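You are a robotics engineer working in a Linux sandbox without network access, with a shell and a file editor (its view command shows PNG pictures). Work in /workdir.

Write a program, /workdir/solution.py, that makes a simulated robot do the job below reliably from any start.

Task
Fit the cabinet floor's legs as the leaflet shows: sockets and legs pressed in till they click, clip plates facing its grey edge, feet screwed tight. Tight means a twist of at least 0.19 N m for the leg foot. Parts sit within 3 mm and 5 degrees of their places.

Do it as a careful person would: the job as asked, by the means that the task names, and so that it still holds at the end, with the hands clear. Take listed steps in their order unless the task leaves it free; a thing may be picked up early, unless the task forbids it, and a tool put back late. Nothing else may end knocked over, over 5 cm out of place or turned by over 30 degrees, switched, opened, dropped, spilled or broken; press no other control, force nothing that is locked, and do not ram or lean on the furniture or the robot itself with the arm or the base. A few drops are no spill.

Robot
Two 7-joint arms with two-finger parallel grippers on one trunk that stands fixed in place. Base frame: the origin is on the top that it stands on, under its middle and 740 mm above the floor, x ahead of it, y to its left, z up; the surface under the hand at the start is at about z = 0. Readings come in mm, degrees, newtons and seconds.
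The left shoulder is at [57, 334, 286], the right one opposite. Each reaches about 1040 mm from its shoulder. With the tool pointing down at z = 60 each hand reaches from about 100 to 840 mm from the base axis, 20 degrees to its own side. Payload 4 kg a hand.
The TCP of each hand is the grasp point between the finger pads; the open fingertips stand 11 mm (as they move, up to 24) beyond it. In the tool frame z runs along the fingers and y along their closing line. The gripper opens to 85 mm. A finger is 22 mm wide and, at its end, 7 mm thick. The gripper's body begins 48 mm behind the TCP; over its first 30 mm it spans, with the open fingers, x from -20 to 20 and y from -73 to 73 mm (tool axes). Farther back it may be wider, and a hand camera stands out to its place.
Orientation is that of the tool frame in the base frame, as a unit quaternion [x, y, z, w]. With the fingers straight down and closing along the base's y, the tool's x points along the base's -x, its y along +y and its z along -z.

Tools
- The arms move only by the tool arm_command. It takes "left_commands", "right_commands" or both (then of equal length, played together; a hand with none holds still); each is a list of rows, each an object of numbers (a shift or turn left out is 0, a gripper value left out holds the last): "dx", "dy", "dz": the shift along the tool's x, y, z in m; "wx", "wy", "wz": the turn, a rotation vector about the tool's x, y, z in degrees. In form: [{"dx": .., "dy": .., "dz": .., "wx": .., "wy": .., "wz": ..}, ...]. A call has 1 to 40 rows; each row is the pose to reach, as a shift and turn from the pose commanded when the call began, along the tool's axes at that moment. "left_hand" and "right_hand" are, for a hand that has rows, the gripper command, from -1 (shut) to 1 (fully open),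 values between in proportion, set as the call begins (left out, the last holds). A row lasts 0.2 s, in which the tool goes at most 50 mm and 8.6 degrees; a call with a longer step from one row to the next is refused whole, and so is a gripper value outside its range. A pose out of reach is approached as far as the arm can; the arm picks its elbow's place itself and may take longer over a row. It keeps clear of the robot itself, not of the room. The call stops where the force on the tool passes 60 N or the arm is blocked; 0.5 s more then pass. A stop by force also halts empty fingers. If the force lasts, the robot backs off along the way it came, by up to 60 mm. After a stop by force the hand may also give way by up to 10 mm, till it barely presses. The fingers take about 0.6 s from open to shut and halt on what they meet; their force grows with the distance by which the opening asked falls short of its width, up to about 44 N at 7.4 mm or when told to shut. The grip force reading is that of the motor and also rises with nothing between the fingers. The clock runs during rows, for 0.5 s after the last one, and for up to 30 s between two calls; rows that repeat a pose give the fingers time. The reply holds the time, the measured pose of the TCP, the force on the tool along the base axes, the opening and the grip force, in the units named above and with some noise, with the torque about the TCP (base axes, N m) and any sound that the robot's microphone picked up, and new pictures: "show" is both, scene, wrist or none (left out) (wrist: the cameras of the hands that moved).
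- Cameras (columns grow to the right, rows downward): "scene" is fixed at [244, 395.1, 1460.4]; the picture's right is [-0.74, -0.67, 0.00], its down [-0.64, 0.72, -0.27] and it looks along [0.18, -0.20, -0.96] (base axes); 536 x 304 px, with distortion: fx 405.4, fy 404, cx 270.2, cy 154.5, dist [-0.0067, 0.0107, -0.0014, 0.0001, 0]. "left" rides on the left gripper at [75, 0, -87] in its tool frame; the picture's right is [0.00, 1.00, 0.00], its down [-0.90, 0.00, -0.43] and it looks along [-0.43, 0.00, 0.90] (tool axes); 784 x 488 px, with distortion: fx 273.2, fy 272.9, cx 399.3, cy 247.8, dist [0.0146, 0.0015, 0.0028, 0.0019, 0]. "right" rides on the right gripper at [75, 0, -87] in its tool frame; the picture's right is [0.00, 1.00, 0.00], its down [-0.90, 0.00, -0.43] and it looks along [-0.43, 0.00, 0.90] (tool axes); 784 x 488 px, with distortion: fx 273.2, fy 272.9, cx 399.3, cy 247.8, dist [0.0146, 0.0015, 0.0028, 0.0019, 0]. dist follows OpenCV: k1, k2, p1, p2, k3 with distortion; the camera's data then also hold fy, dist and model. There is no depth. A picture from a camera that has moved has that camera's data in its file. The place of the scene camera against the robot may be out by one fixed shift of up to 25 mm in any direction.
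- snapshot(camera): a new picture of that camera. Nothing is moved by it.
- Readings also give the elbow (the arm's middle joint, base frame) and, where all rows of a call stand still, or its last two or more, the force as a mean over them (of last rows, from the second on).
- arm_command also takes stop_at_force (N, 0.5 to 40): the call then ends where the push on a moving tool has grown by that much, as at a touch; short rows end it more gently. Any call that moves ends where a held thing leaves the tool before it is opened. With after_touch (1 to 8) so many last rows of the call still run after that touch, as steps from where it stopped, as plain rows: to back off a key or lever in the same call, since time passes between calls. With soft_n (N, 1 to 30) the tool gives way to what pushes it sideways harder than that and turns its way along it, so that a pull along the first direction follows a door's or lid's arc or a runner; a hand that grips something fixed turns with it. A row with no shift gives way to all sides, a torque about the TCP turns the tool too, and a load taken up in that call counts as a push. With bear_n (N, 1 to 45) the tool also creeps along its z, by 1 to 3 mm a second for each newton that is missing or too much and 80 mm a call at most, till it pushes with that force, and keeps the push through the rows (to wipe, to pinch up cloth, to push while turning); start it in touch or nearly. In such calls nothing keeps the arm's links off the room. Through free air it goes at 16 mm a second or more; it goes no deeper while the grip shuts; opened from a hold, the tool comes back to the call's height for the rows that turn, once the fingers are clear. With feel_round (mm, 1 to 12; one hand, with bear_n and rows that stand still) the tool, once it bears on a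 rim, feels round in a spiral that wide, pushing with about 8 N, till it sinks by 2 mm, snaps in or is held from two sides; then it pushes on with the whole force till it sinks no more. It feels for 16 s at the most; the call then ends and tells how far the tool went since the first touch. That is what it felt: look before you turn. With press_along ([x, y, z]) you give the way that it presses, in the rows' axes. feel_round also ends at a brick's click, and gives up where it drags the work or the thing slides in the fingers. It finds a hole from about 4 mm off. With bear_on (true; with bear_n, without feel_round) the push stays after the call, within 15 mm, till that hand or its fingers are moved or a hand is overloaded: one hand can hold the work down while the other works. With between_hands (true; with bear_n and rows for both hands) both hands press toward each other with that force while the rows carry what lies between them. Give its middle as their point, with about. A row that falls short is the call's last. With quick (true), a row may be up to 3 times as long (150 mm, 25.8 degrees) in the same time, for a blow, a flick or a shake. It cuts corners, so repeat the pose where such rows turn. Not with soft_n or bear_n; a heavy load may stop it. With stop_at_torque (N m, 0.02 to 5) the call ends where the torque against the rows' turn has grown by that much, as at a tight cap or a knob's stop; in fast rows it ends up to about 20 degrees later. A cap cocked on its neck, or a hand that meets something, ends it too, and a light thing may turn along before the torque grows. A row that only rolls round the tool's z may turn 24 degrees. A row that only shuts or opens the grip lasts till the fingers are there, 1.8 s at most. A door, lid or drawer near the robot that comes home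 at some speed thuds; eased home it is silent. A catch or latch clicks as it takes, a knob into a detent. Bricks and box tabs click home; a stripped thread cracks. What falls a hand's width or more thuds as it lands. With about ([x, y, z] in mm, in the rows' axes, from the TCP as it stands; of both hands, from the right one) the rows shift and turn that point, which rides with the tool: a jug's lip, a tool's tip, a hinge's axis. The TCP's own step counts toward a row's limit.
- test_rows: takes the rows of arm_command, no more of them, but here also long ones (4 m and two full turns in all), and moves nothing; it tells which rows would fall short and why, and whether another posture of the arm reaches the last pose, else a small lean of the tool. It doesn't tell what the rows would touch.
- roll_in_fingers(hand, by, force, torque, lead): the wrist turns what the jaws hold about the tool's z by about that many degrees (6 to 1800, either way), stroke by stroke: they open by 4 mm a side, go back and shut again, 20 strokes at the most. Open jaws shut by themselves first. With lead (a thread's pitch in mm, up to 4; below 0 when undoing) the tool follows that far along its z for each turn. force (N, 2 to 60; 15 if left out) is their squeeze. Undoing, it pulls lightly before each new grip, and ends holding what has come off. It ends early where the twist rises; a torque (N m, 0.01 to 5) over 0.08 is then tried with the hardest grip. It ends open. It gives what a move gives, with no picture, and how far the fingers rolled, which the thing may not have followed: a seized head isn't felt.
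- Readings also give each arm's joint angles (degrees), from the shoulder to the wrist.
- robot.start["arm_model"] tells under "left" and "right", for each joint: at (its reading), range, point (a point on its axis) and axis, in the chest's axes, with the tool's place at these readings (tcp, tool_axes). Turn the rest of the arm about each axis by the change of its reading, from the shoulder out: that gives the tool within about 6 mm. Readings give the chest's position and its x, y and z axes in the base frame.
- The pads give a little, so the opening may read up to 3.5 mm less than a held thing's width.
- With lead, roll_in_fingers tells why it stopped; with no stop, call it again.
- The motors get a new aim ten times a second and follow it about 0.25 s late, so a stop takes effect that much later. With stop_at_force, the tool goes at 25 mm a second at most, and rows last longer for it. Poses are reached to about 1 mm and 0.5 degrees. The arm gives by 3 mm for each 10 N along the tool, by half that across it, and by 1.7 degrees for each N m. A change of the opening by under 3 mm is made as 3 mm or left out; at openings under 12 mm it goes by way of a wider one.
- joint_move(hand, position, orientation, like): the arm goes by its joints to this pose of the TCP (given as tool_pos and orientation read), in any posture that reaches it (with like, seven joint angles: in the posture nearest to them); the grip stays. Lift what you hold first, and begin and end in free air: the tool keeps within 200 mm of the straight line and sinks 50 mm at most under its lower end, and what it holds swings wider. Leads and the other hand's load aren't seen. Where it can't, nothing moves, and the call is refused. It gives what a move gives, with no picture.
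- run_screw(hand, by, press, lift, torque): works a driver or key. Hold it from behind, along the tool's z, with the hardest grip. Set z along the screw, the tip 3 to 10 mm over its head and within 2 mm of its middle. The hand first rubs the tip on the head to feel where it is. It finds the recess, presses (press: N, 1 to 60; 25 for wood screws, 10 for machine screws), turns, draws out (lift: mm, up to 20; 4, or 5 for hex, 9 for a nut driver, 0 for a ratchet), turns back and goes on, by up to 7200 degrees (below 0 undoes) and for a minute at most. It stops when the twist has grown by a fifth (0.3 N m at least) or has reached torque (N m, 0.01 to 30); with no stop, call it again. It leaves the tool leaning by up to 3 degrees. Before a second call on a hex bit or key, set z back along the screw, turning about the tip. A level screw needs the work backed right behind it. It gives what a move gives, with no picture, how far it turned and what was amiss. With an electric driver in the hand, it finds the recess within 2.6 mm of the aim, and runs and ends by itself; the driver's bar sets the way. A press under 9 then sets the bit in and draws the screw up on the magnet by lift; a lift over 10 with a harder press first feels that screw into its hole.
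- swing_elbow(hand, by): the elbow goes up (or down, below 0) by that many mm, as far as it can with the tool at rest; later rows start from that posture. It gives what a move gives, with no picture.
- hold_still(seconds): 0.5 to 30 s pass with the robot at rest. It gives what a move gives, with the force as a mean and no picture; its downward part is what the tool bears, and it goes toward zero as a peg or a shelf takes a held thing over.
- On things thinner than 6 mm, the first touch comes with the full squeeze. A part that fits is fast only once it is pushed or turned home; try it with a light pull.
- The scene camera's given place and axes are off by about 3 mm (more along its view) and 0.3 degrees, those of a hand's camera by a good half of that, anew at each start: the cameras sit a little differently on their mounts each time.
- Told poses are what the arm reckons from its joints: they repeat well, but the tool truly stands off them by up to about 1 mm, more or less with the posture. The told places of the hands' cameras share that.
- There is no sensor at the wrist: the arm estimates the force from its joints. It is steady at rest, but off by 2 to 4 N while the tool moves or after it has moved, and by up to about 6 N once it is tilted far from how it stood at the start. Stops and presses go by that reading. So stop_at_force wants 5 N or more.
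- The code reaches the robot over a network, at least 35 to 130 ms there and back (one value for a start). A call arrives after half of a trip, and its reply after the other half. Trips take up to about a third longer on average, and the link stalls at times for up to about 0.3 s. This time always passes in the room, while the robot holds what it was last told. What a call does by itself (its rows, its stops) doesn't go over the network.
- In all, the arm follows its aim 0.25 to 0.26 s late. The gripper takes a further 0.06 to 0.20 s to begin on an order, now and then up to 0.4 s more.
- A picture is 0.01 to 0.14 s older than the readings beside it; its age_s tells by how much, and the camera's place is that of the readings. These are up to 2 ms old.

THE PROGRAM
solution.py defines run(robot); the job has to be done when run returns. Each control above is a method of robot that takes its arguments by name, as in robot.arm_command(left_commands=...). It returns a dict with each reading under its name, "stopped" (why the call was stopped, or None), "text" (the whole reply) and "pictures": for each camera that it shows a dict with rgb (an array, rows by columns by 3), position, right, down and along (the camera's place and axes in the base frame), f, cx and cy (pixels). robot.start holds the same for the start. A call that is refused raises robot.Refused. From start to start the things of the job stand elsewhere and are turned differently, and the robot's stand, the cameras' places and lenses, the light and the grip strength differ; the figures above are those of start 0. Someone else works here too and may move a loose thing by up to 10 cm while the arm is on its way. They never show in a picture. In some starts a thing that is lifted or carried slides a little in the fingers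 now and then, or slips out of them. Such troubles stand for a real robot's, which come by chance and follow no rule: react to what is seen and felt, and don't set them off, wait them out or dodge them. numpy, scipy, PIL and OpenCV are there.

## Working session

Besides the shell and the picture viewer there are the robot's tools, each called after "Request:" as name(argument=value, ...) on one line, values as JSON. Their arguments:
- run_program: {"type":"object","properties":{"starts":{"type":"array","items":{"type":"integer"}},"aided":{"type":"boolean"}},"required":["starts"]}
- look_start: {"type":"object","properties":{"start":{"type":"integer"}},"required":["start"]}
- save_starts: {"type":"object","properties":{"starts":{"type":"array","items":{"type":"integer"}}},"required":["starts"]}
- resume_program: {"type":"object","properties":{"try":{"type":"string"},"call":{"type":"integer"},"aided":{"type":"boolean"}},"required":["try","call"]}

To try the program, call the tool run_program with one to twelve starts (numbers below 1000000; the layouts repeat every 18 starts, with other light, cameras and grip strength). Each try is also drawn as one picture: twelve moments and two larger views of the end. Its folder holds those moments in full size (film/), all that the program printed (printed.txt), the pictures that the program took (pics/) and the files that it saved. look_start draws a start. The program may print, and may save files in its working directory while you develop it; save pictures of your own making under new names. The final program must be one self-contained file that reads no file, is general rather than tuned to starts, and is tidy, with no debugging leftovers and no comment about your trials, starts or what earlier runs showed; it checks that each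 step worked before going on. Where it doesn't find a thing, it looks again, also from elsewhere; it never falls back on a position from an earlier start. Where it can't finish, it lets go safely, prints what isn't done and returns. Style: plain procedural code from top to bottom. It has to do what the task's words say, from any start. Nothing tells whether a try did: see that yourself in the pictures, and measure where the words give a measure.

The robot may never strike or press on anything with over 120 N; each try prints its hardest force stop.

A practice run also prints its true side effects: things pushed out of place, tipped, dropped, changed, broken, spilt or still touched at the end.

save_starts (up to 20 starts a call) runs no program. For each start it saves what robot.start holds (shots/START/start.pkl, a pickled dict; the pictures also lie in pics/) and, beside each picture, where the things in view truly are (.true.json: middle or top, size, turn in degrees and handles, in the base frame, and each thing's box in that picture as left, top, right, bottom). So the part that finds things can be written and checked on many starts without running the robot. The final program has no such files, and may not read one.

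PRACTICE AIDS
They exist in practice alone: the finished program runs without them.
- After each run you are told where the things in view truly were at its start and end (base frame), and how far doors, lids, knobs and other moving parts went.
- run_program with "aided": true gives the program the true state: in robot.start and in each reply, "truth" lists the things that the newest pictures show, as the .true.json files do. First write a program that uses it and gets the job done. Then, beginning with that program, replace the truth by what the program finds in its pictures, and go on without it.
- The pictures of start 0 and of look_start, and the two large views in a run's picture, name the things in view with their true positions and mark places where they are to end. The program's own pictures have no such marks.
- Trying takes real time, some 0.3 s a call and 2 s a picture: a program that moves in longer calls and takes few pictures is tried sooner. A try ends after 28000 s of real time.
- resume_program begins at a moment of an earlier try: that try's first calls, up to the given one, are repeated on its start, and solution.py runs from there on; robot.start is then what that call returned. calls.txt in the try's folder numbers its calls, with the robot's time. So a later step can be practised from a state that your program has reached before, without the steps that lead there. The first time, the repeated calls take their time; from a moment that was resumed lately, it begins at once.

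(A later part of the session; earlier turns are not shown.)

```bash
cd /workdir; cat src/f_look.py src/g_task.py
```

```text
# ---------------------------------------------------------------- looking round

def plainly_seen(cell, camera, points):
    """At which of these points on the table a part would show whole and from high enough."""
    eye = camera["pose"][:3, 3]
    corners = points[:, None] * [1, 1, 0] + grid([-35, 35], [-35, 35], 20).reshape(-1, 3)
    fitted = [part for part in cell["parts"] if part["hole"] is not None]
    return in_view(cell, camera, corners, 8.0, fitted).all(1) & (length(points - eye) < 1.5 * eye[2])


def look_at(cell, points, weights, distance, hands=HANDS):
    """Take a hand to where its camera sees most of these points; gives that hand, or None."""
    random, count, views = cell["random"], 240, []
    bearings = random.uniform(0, 360, count)
    tools = (turn(2, bearings) @ turn(1, 180 + 32 * random.uniform(0, 1, count) ** 2)
             @ turn(2, random.uniform(0, 360, count)) @ shift(0, 0, -distance))
    aims = points[random.choice(len(points), (count, 2), p=weights / weights.sum())]
    tools[:, :3, 3] += aims[:, 0] + np.clip((aims[:, 1] - aims[:, 0]) / 2, -120, 120)
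    for hand in hands:
        other, camera = HANDS[hand == "left"], cell["cameras"][hand]
        numbers, joints, costs = postures(cell, hand, tools[:, None], (0,))
        fixed = np.vstack([MAST, robot_spheres(cell, other, cell["rest"][other])])
        free = clearance(cell, hand, joints[:, 0], load_spheres(cell, hand), floor=60.0) > 35
        for number, posture, cost in list(zip(numbers[free], joints[free, 0], costs[free]))[:70]:
            spheres = np.vstack([fixed, robot_spheres(cell, hand, posture)])
            gain = weights @ plainly_seen(cell, dict(camera, pose=tools[number] @ camera["pose"], spheres=spheres), points)
            cost += 0.3 * travel_cost(joints_now(cell, hand), posture) + 40 * (cell["busy"] not in (hand, None))
            views.append((gain / (250 + cost), hand, posture))
    for gain, hand, posture in sorted(views, key=lambda view: -view[0])[:4]:
        if gain > 0 and go_to(cell, hand, posture):
            return hand
    return None


def board_points(cell, back=0.0, side=0.0):
    """Points on the table under the board, and that far behind it and to its sides."""
    xs, ys = np.arange(BOARD_X[0] - back, BOARD_X[1] + 1, 38), np.linspace(BOARD_Y[0] - side, BOARD_Y[1] + side, 11)
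    return carry(cell["board"], grid(xs, ys, 0).reshape(-1, 3))


def locate_board(cell):
    """Find the board from high above, which of its edges is the grey one, and the leaflet behind it.

    Gives the hand that looked and its picture, or nothing.
    """
    front_known = cell["leaflet"] is not None
    if cell["board"] is None:
        cell["board"] = (find_board(cell, take_picture(cell, "scene"), (400, 50)) + [shift(350, 80)])[0]
    for attempt in range(10):
        behind = front_known and cell["leaflet"] is None
        points = board_points(cell, 230.0 * behind, 40.0 + 80 * behind + 20 * attempt)
        hand = look_at(cell, points, np.ones(len(points)), 390)
        if hand is None:
            continue
        picture = take_picture(cell, hand)
        poses = find_board(cell, picture, cell["board"][:3, 3])
        if not poses:
            continue
        merits = [pose[:3, 0] @ cell["board"][:3, 0] if front_known else front_merit(cell, picture, pose) for pose in poses]
        move_board(cell, poses[int(np.argmax(merits))])
        if refit_board(cell, picture) and abs(merits[0] - merits[1]) > 0.15:
            front_known = True
            if cell["leaflet"] is None:
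                cell["leaflet"] = find_leaflet(cell, picture)
            if cell["leaflet"] is not None:
                return hand, picture
    return None, None


def board_in_place(cell, picture):
    """Fit the board to a close picture. Where that fails, find it anew from above, unless that was just done."""
    if refit_board(cell, picture) or cell["located"] == cell["rounds"] - 1:
        return True
    cell["located"] = cell["rounds"]
    locate_board(cell)
    return False


def calibrate(cell, hand):
    """Find how a hand's camera truly sits, from the board seen with the hand turned three ways."""
    points, views = board_points(cell), []
    if look_at(cell, points, np.exp(-(length(points - points.mean(0)) / 90) ** 2), 200, (hand,)) is None:
        return
    posture = joints_now(cell, hand)
    for roll in np.array([125.0, 0.0, -125.0]) * (1 if posture[6] > 0 else -1):
        posture[6] = roll
        if clearance(cell, hand, posture, load_spheres(cell, hand))[0] > 20 and go_to(cell, hand, posture):
            views.append(take_picture(cell, hand))
    if len(views) < 2 or not refit_board(cell, views[0]):
        return
    for _ in range(2):
        motion, mount, share = fit_edges([(picture, board_edges(cell, picture)) for picture in views], cell["board"],
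                                         (2.5, 2.5, 0.3, 0.1, 0.1, 0.3), (1.5, 1.5, 2.5, 0.25, 0.25, 0.25))
        if share > 0.6:
            move_board(cell, motion @ cell["board"])
            cell["mount"][hand] = cell["mount"][hand] @ mount
            for picture in views:
                picture["pose"] = picture["pose"] @ mount


def loose_parts(cell, kind=None):
    return [part for part in cell["parts"] if part["hole"] is None and kind in (None, part["kind"])]


def forget(cell, part):
    cell["parts"] = [other for other in cell["parts"] if other is not part]


def search_anew(cell, near):
    """All of the table counts as not yet seen, and most of all what is near this point."""
    points = carry(cell["board"], grid(np.arange(-400, 401, 50), np.arange(-700, 701, 50), 0).reshape(-1, 3))
    reach = np.min([length(points - arm["points"][0] * [1, 1, 0]) for arm in cell["arms"].values()], axis=0)
    cell["unseen"] = points[(reach > 70) & (reach < 1000) & (leaflet_distance(cell, points) > 10)
                            & (wall_distance(cell, points) > 0)]
    cell["focus"] = np.array(near)


def note_parts(cell, picture, near, half):
    """Bring what is known of the loose parts round a place up to what this picture shows."""
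    used = [part["kind"] for part in all_parts(cell) if part["hole"] is not None or "in_hand" in part]
    found = find_parts(cell, picture, near, half, [kind for kind in PLACES if used.count(kind) < len(PLACES[kind])])
    for part in loose_parts(cell):
        place = middle(part)
        new = min(found, key=lambda new: length(middle(new) - place), default=None)
        apart = np.inf if new is None else length(middle(new) - place)
        if apart < 8 and part["range"] < new["range"] - 80:
            found = [other for other in found if other is not new]
        elif apart < 35:
            forget(cell, part)
        elif np.abs(place - near)[:2].max() < half - 40 and plainly_seen(cell, picture, place[None])[0]:
            forget(cell, part)
            search_anew(cell, place)
    cell["parts"] += found
    unseen = cell["unseen"]
    cell["unseen"] = unseen[~(plainly_seen(cell, picture, unseen) & (np.abs(unseen - near)[:, :2].max(1) < half - 40))]


def find_missing(cell):
    """Look over the table till all parts are known, or no place is left to look at."""
    for _ in range(12):
        known = [part["kind"] for part in all_parts(cell)]
        if len(cell["unseen"]) == 0 or all(known.count(kind) >= len(PLACES[kind]) for kind in PLACES):
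            return
        hand = look_at(cell, cell["unseen"], 1 / (1 + (length(cell["unseen"] - cell["focus"]) / 330) ** 4), 340)
        if hand is None:
            break
        picture = take_picture(cell, hand)
        refit_board(cell, picture)
        note_parts(cell, picture, picture["pose"][:3, 3], 560)
    cell["unseen"] = cell["unseen"][:0]


# ---------------------------------------------------------------- picking up and putting in

def grips(kind, upside_down=False):
    """The ways to hold a part, the best first: how awkward each is, the tool's pose in the part's frame, the width held.

    The fingers always close across the part's axis; the tool leans from that axis.
    """
    width, low, depth = (UPSIDE_DOWN_GRIPS if upside_down else GRIPS)[kind]
    own = shift(0, 0, SHAPES[kind][-1][2]) @ turn(0, 180) if upside_down else np.eye(4)
    holds, ways = [(0, own @ shift(0, 0, low), width)], []
    if kind == "leg":
        holds.append((200, own @ shift(0, 0, 3), width))
    if kind == "clip":
        holds = [(30 * (about % 180 > 0), turn(2, about) @ holds[0][1], width) for about in (0, 180, 25, -25, 155, -155)]
        holds += [(40, shift(PLATE_FACE - CLIP_LENGTH / 2, 0, low) @ turn(2, about), CLIP_LENGTH) for about in (90, -90)]
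    for cost, hold, width in holds:
        for lean in (0, 15, 30, 45, 60, 90, 110, 130):
            rise = depth * abs(np.cos(np.radians(lean))) + 11 * np.sin(np.radians(lean))
            ways += [(cost + 4 * abs(lean - 45 * (kind == "leg")),
                      hold @ shift(0, 0, rise) @ turn(1, 180 + signed) @ shift(0, 0, depth - finger_tip(width)), width)
                     for signed in {lean, -lean}]
    return sorted(ways, key=lambda way: way[0])


def alike(kind, pose, step=15):
    """The poses in which a part fills the same room, with its y level; a clip is the same either face up."""
    upright = abs(pose[2, 2]) > 0.9
    if kind == "clip":
        return np.array([pose] + [pose @ shift(0, 0, SHAPES[kind][0][2]) @ turn(0, 180)] * (not upright))
    return pose @ turn(2, np.arange(0, 360, step if upright else 180))


def nearest_tool(cell, hand, tools):
    """Of these poses, the one turned most like the tool, and by how much it differs."""
    traces = (tools[:, :3, :3] * tool_now(cell, hand)[:3, :3]).sum((1, 2))
    return tools[np.argmax(traces)], np.degrees(np.arccos(np.clip((traces.max() - 1) / 2, -1, 1)))


def approach(tools):
    """For grasping poses, the stacks that lead to them from over the part and lift it."""
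    tools = tools[tools[:, 2, 2] < -0.45]
    stacks = np.stack([tools] * 4, axis=1)
    back = UP - tools[:, :3, 2]
    stacks[:, :3, :3, 3] += np.array([85, 35, 0])[:, None] * (back / length(back)[:, None])[:, None]
    stacks[:, 3, 2, 3] += 75
    return stacks


def place_of(cell, hole, height):
    return cell["board"] @ shift(*HOLES[hole], height)


def stacked_in(cell, hole):
    return [part for part in cell["parts"] if hole is not None and part["hole"] == hole]


def goals_for(cell, kind, holes):
    """Where a part may go, by preference: to a hole, or else onto the board to be taken anew.

    Each goal is a hole or None, the part's poses there, and how high over them to begin.
    """
    meets, _, home = HEIGHTS[kind]
    holes = [hole for hole in holes
             if all(part_distance(part, place_of(cell, hole, meets)[:3, 3]) > 30 for part in loose_parts(cell))]
    choices = [[(hole, alike(kind, place_of(cell, hole, home)), meets - home + 50) for hole in holes]]
    spots = [cell["board"] @ shift(0, y, BOARD_TOP) for y in (0, -45, 45)]
    taken = [middle(part) for part in loose_parts(cell)]
    spots = [spot for spot in spots if not any(30 < length(place - spot[:3, 3]) < 90 for place in taken)]
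    for rest in RESTS[kind][:2]:
        poses = [(spot @ turn(2, np.arange(0, 360, 15)))[:, None] @ alike(kind, resting(kind, *rest), 180) for spot in spots]
        choices.append([(None, np.reshape(some, (-1, 4, 4)), 80.0) for some in poses])
    return choices


def plan_put(cell, hand, goals, in_hand, width):
    """The easiest of these goals for a part held so: its cost, the stack, its first joints, the goal."""
    plans, spheres = [(np.inf, None, None, None)], hand_spheres(width + 16)
    for goal in goals:
        tools, stacked = goal[1] @ np.linalg.inv(in_hand), stacked_in(cell, goal[0])
        tools = tools[tools[:, 2, 2] < -0.45]
        for part in stacked:
            tools = tools[(part_distance(part, carry(tools, spheres[:, :3])) > spheres[:, 3]).all(1)]
        stacks = np.stack([shift(0, 0, goal[2]) @ tools, tools], axis=1)
        plans.append(best_posture(cell, hand, stacks, spheres, stacked) + (goal,))
    return min(plans, key=lambda plan: plan[0])


def plan_pick(cell, kind, holes):
    """Choose a part, a hand and a grip that also suit where the part has to go."""
    ways = sorted([(part,) + way for part in loose_parts(cell, kind) for way in grips(kind, part["pose"][2, 2] < -0.9)],
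                  key=lambda way: way[1])
    for goals in goals_for(cell, kind, holes):
        best, puts = (np.inf,), {}
        for part, awkward, grip, width in ways:
            for hand in HANDS if best[0] > awkward + 60 else ():
                key = (hand, grip.tobytes())
                if puts.get(key) == np.inf:
                    continue
                stacks = approach(alike(kind, part["pose"]) @ grip)
                cost, _, joints = best_posture(cell, hand, stacks, hand_spheres(width + 16), [part])
                if awkward + cost < best[0]:
                    if key not in puts:
                        puts[key] = plan_put(cell, hand, goals, np.linalg.inv(grip), width)[0]
                    best = min(best, (awkward + cost + puts[key], hand, part, grip, width, joints), key=lambda plan: plan[0])
        if best[0] < np.inf:
            return best[1:]
    return None


def free_along(cell, hand, stack, skip):
    """Whether the hand has room at these poses, the arm keeping the posture that it has."""
    now = joints_now(cell, hand)
    joints = arm_joints(cell["arms"][hand], stack, now[2] * cell["arms"][hand]["sense"][2],
                        np.sign(now[5] * cell["arms"][hand]["sense"][5]))
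    spheres = hand_spheres(cell["now"][hand + "_finger_gap"])
    return np.isfinite(joints).all() and clearance(cell, hand, joints, spheres, skip).min() > -2


def pick_up(cell, hand, part, grip, width, joints):
    """Look at a part from close by, take it and lift it; tells whether it is in the hand."""
    kind, expected = part["kind"], middle(part)
    if not go_to(cell, hand, joints):
        return False
    set_gap(cell, hand, width + 16)
    forget(cell, part)
    note_parts(cell, take_picture(cell, hand), expected, 220)
    part = min(loose_parts(cell, kind), key=lambda seen: length(middle(seen) - expected), default=None)
    if part is None or length(middle(part) - expected) > 15:
        search_anew(cell, expected)
        return False
    grasp, turned = nearest_tool(cell, hand, alike(kind, part["pose"]) @ grip)
    stacks = approach(grasp[None])
    if turned > 15 or not free_along(cell, hand, stacks[0], [part]):
        return False
    over, near, _, lifted = stacks[0]
    if go_straight(cell, hand, shift(*(near[:3, 3] - over[:3, 3]) * 0.3) @ over) and go_straight(
            cell, hand, grasp, 5.0, stop_at_force=10):
        lying = abs(part["pose"][2, 2]) < 0.9
        spread = (1.5, 1.5, 0.6, 0, 0, 2 * (lying or kind == "clip"))
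        pose, share = refit_part(cell, take_picture(cell, hand), part, shift(*middle(part)), spread)
        if share > 0.45 and abs(set_gap(cell, hand, 0) - width) < 4.5:
            forget(cell, part)
            part["in_hand"] = gripped(np.linalg.inv(tool_now(cell, hand)) @ pose, grip)
            part["width"], part["misses"], cell["held"][hand] = width, 0, part
            go_straight(cell, hand, lifted)
            return still_held(cell, hand)
        set_gap(cell, hand, width + 16)
    go_straight(cell, hand, over)
    part["range"] = np.inf
    return False


def gripped(in_hand, grip):
    """The closing fingers bring a part midway between them, with its axis along their faces."""
    axis = in_hand[:3, 2]
    flat = axis * [1, 0, 1] / length(axis * [1, 0, 1])
    turned = nudge(np.r_[0, 0, 0, np.degrees(np.cross(axis, flat))]) @ in_hand
    turned[:3, 3] = in_hand[0, 3], np.linalg.inv(grip)[1, 3], in_hand[2, 3]
    return turned


def give_up_on(cell, part, near):
    """A part is not where it should be, so it has to be looked for, lying any way up."""
    forget(cell, part)
    cell["dropped"].add(part["kind"])
    search_anew(cell, near * [1, 1, 0])


def still_held(cell, hand):
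    part = cell["held"][hand]
    if part is not None and cell["now"][hand + "_finger_gap"] < part["width"] - 6:
        print("a %s slipped out of the fingers" % part["kind"])
        cell["held"][hand] = None
        give_up_on(cell, part, tool_now(cell, hand)[:3, 3])
    return cell["held"][hand] is not None


def check_hold(cell, hand, picture):
    """See whether the part has slid or turned in the fingers; a large change has to show clearly."""
    part, tool = cell["held"][hand], tool_now(cell, hand)
    seen, spin = dict(part, pose=tool @ part["in_hand"]), part["kind"] == "clip"
    frame = tool @ turn(1, np.degrees(np.arctan2(part["in_hand"][0, 2], part["in_hand"][2, 2])))
    pose, share = refit_part(cell, picture, seen, frame, (0.7, 0.3, 0.7, 0, 0.6, spin))
    slid, slid_share = refit_part(cell, picture, seen, frame, (3.5, 0.3, 3.5, 0, 4, 4 * spin))
    if max(share, slid_share) > 0.45:
        part["in_hand"] = np.linalg.inv(tool) @ (slid if slid_share > share + 0.1 else pose)


def lower_face(cell, hand):
    return (tool_now(cell, hand) @ cell["held"][hand]["in_hand"])[2, 3]


def insert(cell, hand, seat):
    """Lower a part into or onto what takes it, feeling round if it lands on the rim; tells whether it is in."""
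    kind = cell["held"][hand]["kind"]
    meets, loose, home = HEIGHTS[kind]
    lowest = home if kind == "clip" else loose

    def lands(force):
        touched = not go_up(cell, hand, lowest - 11 - lower_face(cell, hand), 2.0, stop_at_force=force)
        return still_held(cell, hand) and touched

    if not go_straight(cell, hand, shift(0, 0, meets + 7 - home) @ seat, 5.0, stop_at_force=10):
        return False
    free = push_now(cell, hand)
    if not lands(8):
        return False
    if lower_face(cell, hand) > (meets + loose) / 2:
        send(cell, "arm_command", **{hand + "_commands": [{}, {}]}, bear_n=8, feel_round=5,
             press_along=(-tool_now(cell, hand)[2, :3]).tolist())
        for _ in range(5):
            if push_now(cell, hand) - free > 4:
                go_up(cell, hand, (push_now(cell, hand) - free) / 2.5)
        cell["aim"][hand] = tool_now(cell, hand)
        if not (still_held(cell, hand) and lands(8)):
            return False
    inside = lowest - 5 < lower_face(cell, hand) < (meets + loose) / 2
    if inside and lower_face(cell, hand) > lowest + 15:
        lands(26)
    return inside


def put_down(cell, hand, holes):
    """Take what the hand holds to one of these holes, else onto the board, else back; tells whether it let go."""
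    part = cell["held"][hand]
    kind = part["kind"]
    for goals in goals_for(cell, kind, holes if part["misses"] < 3 else ()) + [[(None, part["pose"][None], 80.0)]]:
        _, _, joints, goal = plan_put(cell, hand, goals, part["in_hand"], part["width"])
        if goal is not None:
            break
    arrived = goal is not None and go_to(cell, hand, joints)
    if not still_held(cell, hand) or not arrived:
        part["misses"] += 1
        return False
    hole, poses, _ = goal
    before, picture = cell["board"], take_picture(cell, hand)
    check_hold(cell, hand, picture)
    if hole is not None and not board_in_place(cell, picture):
        return False
    part["misses"] += 1
    seat, turned = nearest_tool(cell, hand, cell["board"] @ np.linalg.inv(before) @ poses @ np.linalg.inv(part["in_hand"]))
    if turned > 12 or not free_along(cell, hand, seat[None], stacked_in(cell, hole)):
        return False
    cell["heard"], pose = "", seat @ part["in_hand"]
    if hole is None:
        if go_straight(cell, hand, shift(0, 0, 12) @ seat, 5.0, stop_at_force=10):
            go_up(cell, hand, -26, 2.0, stop_at_force=8)
    elif insert(cell, hand, seat) or not still_held(cell, hand):
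        face = (tool_now(cell, hand) @ part["in_hand"])[2, 3]
        pose = place_of(cell, hole, min(HEIGHTS[kind][1:], key=lambda height: abs(height - face)))
    else:
        go_up(cell, hand, 50)
        return False
    set_gap(cell, hand, part["width"] + 16)
    cell["held"][hand] = None
    cell["parts"].append({"kind": kind, "pose": pose, "hole": hole, "home": False, "range": np.inf})
    draw_back(cell, hand, 90)
    return True


# ---------------------------------------------------------------- pressing and screwing home

def stand_over(cell, part, gap, height, hands=HANDS):
    """Bring a hand upright over a fitted part, with room to go down to that height; gives the hand, or None."""
    hole, upright = part["hole"], turn(2, np.arange(0, 360, 15)) @ turn(1, 180)
    over = max(fitted["pose"][2, 3] + SHAPES[fitted["kind"]][-1][2] for fitted in stacked_in(cell, hole)) + 55
    stacks = np.stack([place_of(cell, hole, z) @ upright for z in (over, height)], axis=1)
    plans = [best_posture(cell, hand, stacks, hand_spheres(gap), stacked_in(cell, hole)) + (hand,) for hand in hands]
    cost, _, joints, hand = min(plans, key=lambda plan: plan[0])
    if cost == np.inf or not go_to(cell, hand, joints) or not board_in_place(cell, take_picture(cell, hand)):
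        return None
    set_gap(cell, hand, gap)
    return hand if go_straight(cell, hand, nearest_tool(cell, hand, place_of(cell, hole, over - 8) @ upright)[0]) else None


def proud(cell, hand, kind):
    """How far the fingertips are above the top that this part has when it is home."""
    return tool_now(cell, hand)[2, 3] - finger_tip(PRESS_GAPS[kind]) - HEIGHTS[kind][2] - SHAPES[kind][-1][2]


def feel_top(cell, hand, part):
    """Set the fingertips on the part under them; tells whether it is there, and in its seat."""
    kind = part["kind"]
    _, loose, home = HEIGHTS[kind]
    touched = not go_up(cell, hand, -proud(cell, hand, kind) - 10, 3.0, stop_at_force=8)
    if touched and -5 < proud(cell, hand, kind) < loose - home + 5:
        return True
    draw_back(cell, hand, 90)
    give_up_on(cell, part, middle(part))
    return False


def press_home(cell, part):
    """Press a part with the fingertips till it clicks, or a clip till it sits on the socket."""
    kind = part["kind"]
    if kind != "clip" and "snap" in cell["heard"]:
        return True
    hand = stand_over(cell, part, PRESS_GAPS[kind], HEIGHTS[kind][2] + SHAPES[kind][-1][2] + finger_tip(PRESS_GAPS[kind]))
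    if hand is None:
        return False
    free, pressed = push_now(cell, hand), False
    if not feel_top(cell, hand, part):
        return False
    for _ in range(30):
        push = push_now(cell, hand) - free
        pressed = proud(cell, hand, kind) < 1.5 and push > 25 if kind == "clip" else "snap" in cell["heard"]
        if pressed or push > 53 or not go_up(cell, hand, -np.clip((55 - push) / 3, 1.5, 6.0), 3.0, rest=1):
            break
    draw_back(cell, hand, 85 if kind == "clip" else 50)
    return pressed


def face_front(cell, part):
    """See whether a fitted clip's plate faces the grey edge; if it does not, turn the clip on its leg."""
    hole, home = part["hole"], HEIGHTS["clip"][2]
    ahead = carry(place_of(cell, hole, 0), grid([40, 70], [-30, 0, 30], 0).reshape(-1, 3))
    part["pose"], hand = place_of(cell, hole, home), look_at(cell, ahead, np.ones(len(ahead)), 170)
    picture = None if hand is None else take_picture(cell, hand)
    if picture is None or not board_in_place(cell, picture):
        return False
    place = place_of(cell, hole, home)
    fits = [refit_part(cell, picture, dict(part, pose=place @ turn(2, off)), place, (0.4, 0.4, 0.6, 0, 0, 5))
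            for off in (0, -15, 15)]
    pose = max(fits, key=lambda fit: fit[1])[0]
    if abs(wrap(heading(pose[:, 0]) - heading(place[:, 0]))) < 3:
        return True
    for _, grip, width in grips("clip"):
        for hand in HANDS:
            _, stack, joints, goal = plan_put(cell, hand, [(hole, pose[None], 100.0)], np.linalg.inv(grip), width)
            if goal is not None and go_to(cell, hand, joints):
                set_gap(cell, hand, width + 16)
                if go_straight(cell, hand, stack[1], 5.0, stop_at_force=10):
                    set_gap(cell, hand, width - 4)
                    go_straight(cell, hand, place @ grip, 5.0, rest=2)
                    set_gap(cell, hand, width + 16)
                draw_back(cell, hand, 100)
                return False
    return False


def screwing_room(cell, hand, part):
    """The least room for an arm as it turns a foot, its elbow swinging to either side."""
    tools = place_of(cell, part["hole"], HEIGHTS["foot"][2]) @ turn(2, np.arange(0, 360, 30)) @ grips("foot")[0][1]
    joints = np.vstack([arm_joints(cell["arms"][hand], tools, swivel, 1) for swivel in (-60, 0, 60)])
    if not (joint_room(cell["arms"][hand], joints * [1, 1, 1, 1, 1, 1, 0]) > 3).all():
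        return -np.inf
    return clearance(cell, hand, joints, hand_spheres(70), stacked_in(cell, part["hole"])).min()


def screw_home(cell, part):
    """Run a foot down its thread till the twist rises, and feel that it is down."""
    _, grip, width = grips("foot")[0]
    rooms = {hand: min(screwing_room(cell, hand, part), 25) for hand in HANDS}
    height = part["pose"][2, 3] + grip[2, 3]
    hand = stand_over(cell, part, width + 16, height, [hand for hand in HANDS if rooms[hand] == max(rooms.values())])
    if hand is None:
        return False
    stopped = None
    if (go_up(cell, hand, height - tool_now(cell, hand)[2, 3], 5.0, stop_at_force=10)
            and abs(set_gap(cell, hand, width - 8) - width) < 4.5):
        for _ in range(4):
            stopped = stopped or send(cell, "roll_in_fingers", hand=hand, by=1300, force=20, torque=TWIST, lead=PITCH)["stopped"]
        cell["aim"][hand] = tool_now(cell, hand)
    set_gap(cell, hand, width + 16)
    draw_back(cell, hand, 40)
    set_gap(cell, hand, PRESS_GAPS["foot"])
    if not feel_top(cell, hand, part):
        return False
    above = proud(cell, hand, "foot")
    part["pose"] = place_of(cell, part["hole"], HEIGHTS["foot"][2] + max(above, 0))
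    draw_back(cell, hand, 50)
    return "twist" in str(stopped) and above < 2


# ---------------------------------------------------------------- the job

def make_fast(cell, part):
    if part["kind"] == "foot":
        return screw_home(cell, part)
    return press_home(cell, part) and (part["kind"] != "clip" or face_front(cell, part))


def fit_all(cell, kind):
    """One of the leaflet's steps; gives the holes at which it is not done."""
    while True:
        placed = [part for part in cell["parts"] if part["kind"] == kind and part["hole"] is not None]
        loose = [part for part in placed if not part["home"]]
        holes = [hole for hole in PLACES[kind] if hole not in [part["hole"] for part in placed]]
        holding = [hand for hand in HANDS if cell["held"][hand] is not None]
        cell["rounds"] += 1
        if not (holes or loose) or cell["setbacks"] > 12 or cell["rounds"] > 150:
            return holes + [part["hole"] for part in loose]
        if loose:
            part = loose[0]
            done = part["home"] = make_fast(cell, part)
            if done:
                part["pose"], cell["setbacks"] = place_of(cell, part["hole"], HEIGHTS[kind][2]), 0
        elif holding:
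            done = put_down(cell, holding[0], holes)
        else:
            find_missing(cell)
            plan = plan_pick(cell, kind, holes)
            done = plan is not None and pick_up(cell, *plan)
            if plan is None:
                cell["dropped"].add(kind)
                search_anew(cell, cell["board"][:3, 3])
        cell["setbacks"] += not done


def begin(robot):
    start = robot.start
    cell = {"robot": robot, "now": dict(start), "heard": "", "random": np.random.default_rng(0), "busy": None,
            "arms": {hand: arm_geometry(start, hand) for hand in HANDS}, "held": dict.fromkeys(HANDS),
            "mount": {name: np.eye(4) for name in HANDS + ("scene",)}, "cameras": {}, "aim": {}, "rest": {},
            "board": None, "leaflet": None, "parts": [], "dropped": set(), "setbacks": 0, "rounds": 0, "located": None}
    for hand in HANDS:
        camera, tool = camera_of(start["pictures"][hand]), tool_now(cell, hand)
        cell["cameras"][hand], cell["aim"][hand] = dict(camera, pose=np.linalg.inv(tool) @ camera["pose"]), tool
        go_up(cell, hand, max(LEAFLET_RISE + 95 - tool[2, 3], 1))
        cell["rest"][hand] = joints_now(cell, hand)
    return cell


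def do_job(cell):
    for kind in PLACES:
        undone = fit_all(cell, kind)
        if undone:
            print("not done: the %s at %d of the holes, and the leaflet's later steps" % (kind, len(undone)))
            break
    else:
        print("done: sockets, legs, clips and feet are fitted")
    for side in HANDS:
        for _ in range(3):
            if cell["held"][side] is not None:
                put_down(cell, side, ())
    if cell["busy"] is not None:
        go_to(cell, cell["busy"], rest_posture(cell, cell["busy"]))


def run(robot):
    cell = begin(robot)
    hand, picture = locate_board(cell)
    if hand is None:
        print("not done: the board or the leaflet was not found, so nothing is fitted")
        return
    search_anew(cell, cell["board"][:3, 3])
    note_parts(cell, picture, picture["pose"][:3, 3], 560)
    for side in (hand, HANDS[hand == "left"]):
        fold_away(cell, side)
    for side in HANDS:
        calibrate(cell, side)
    do_job(cell)
```

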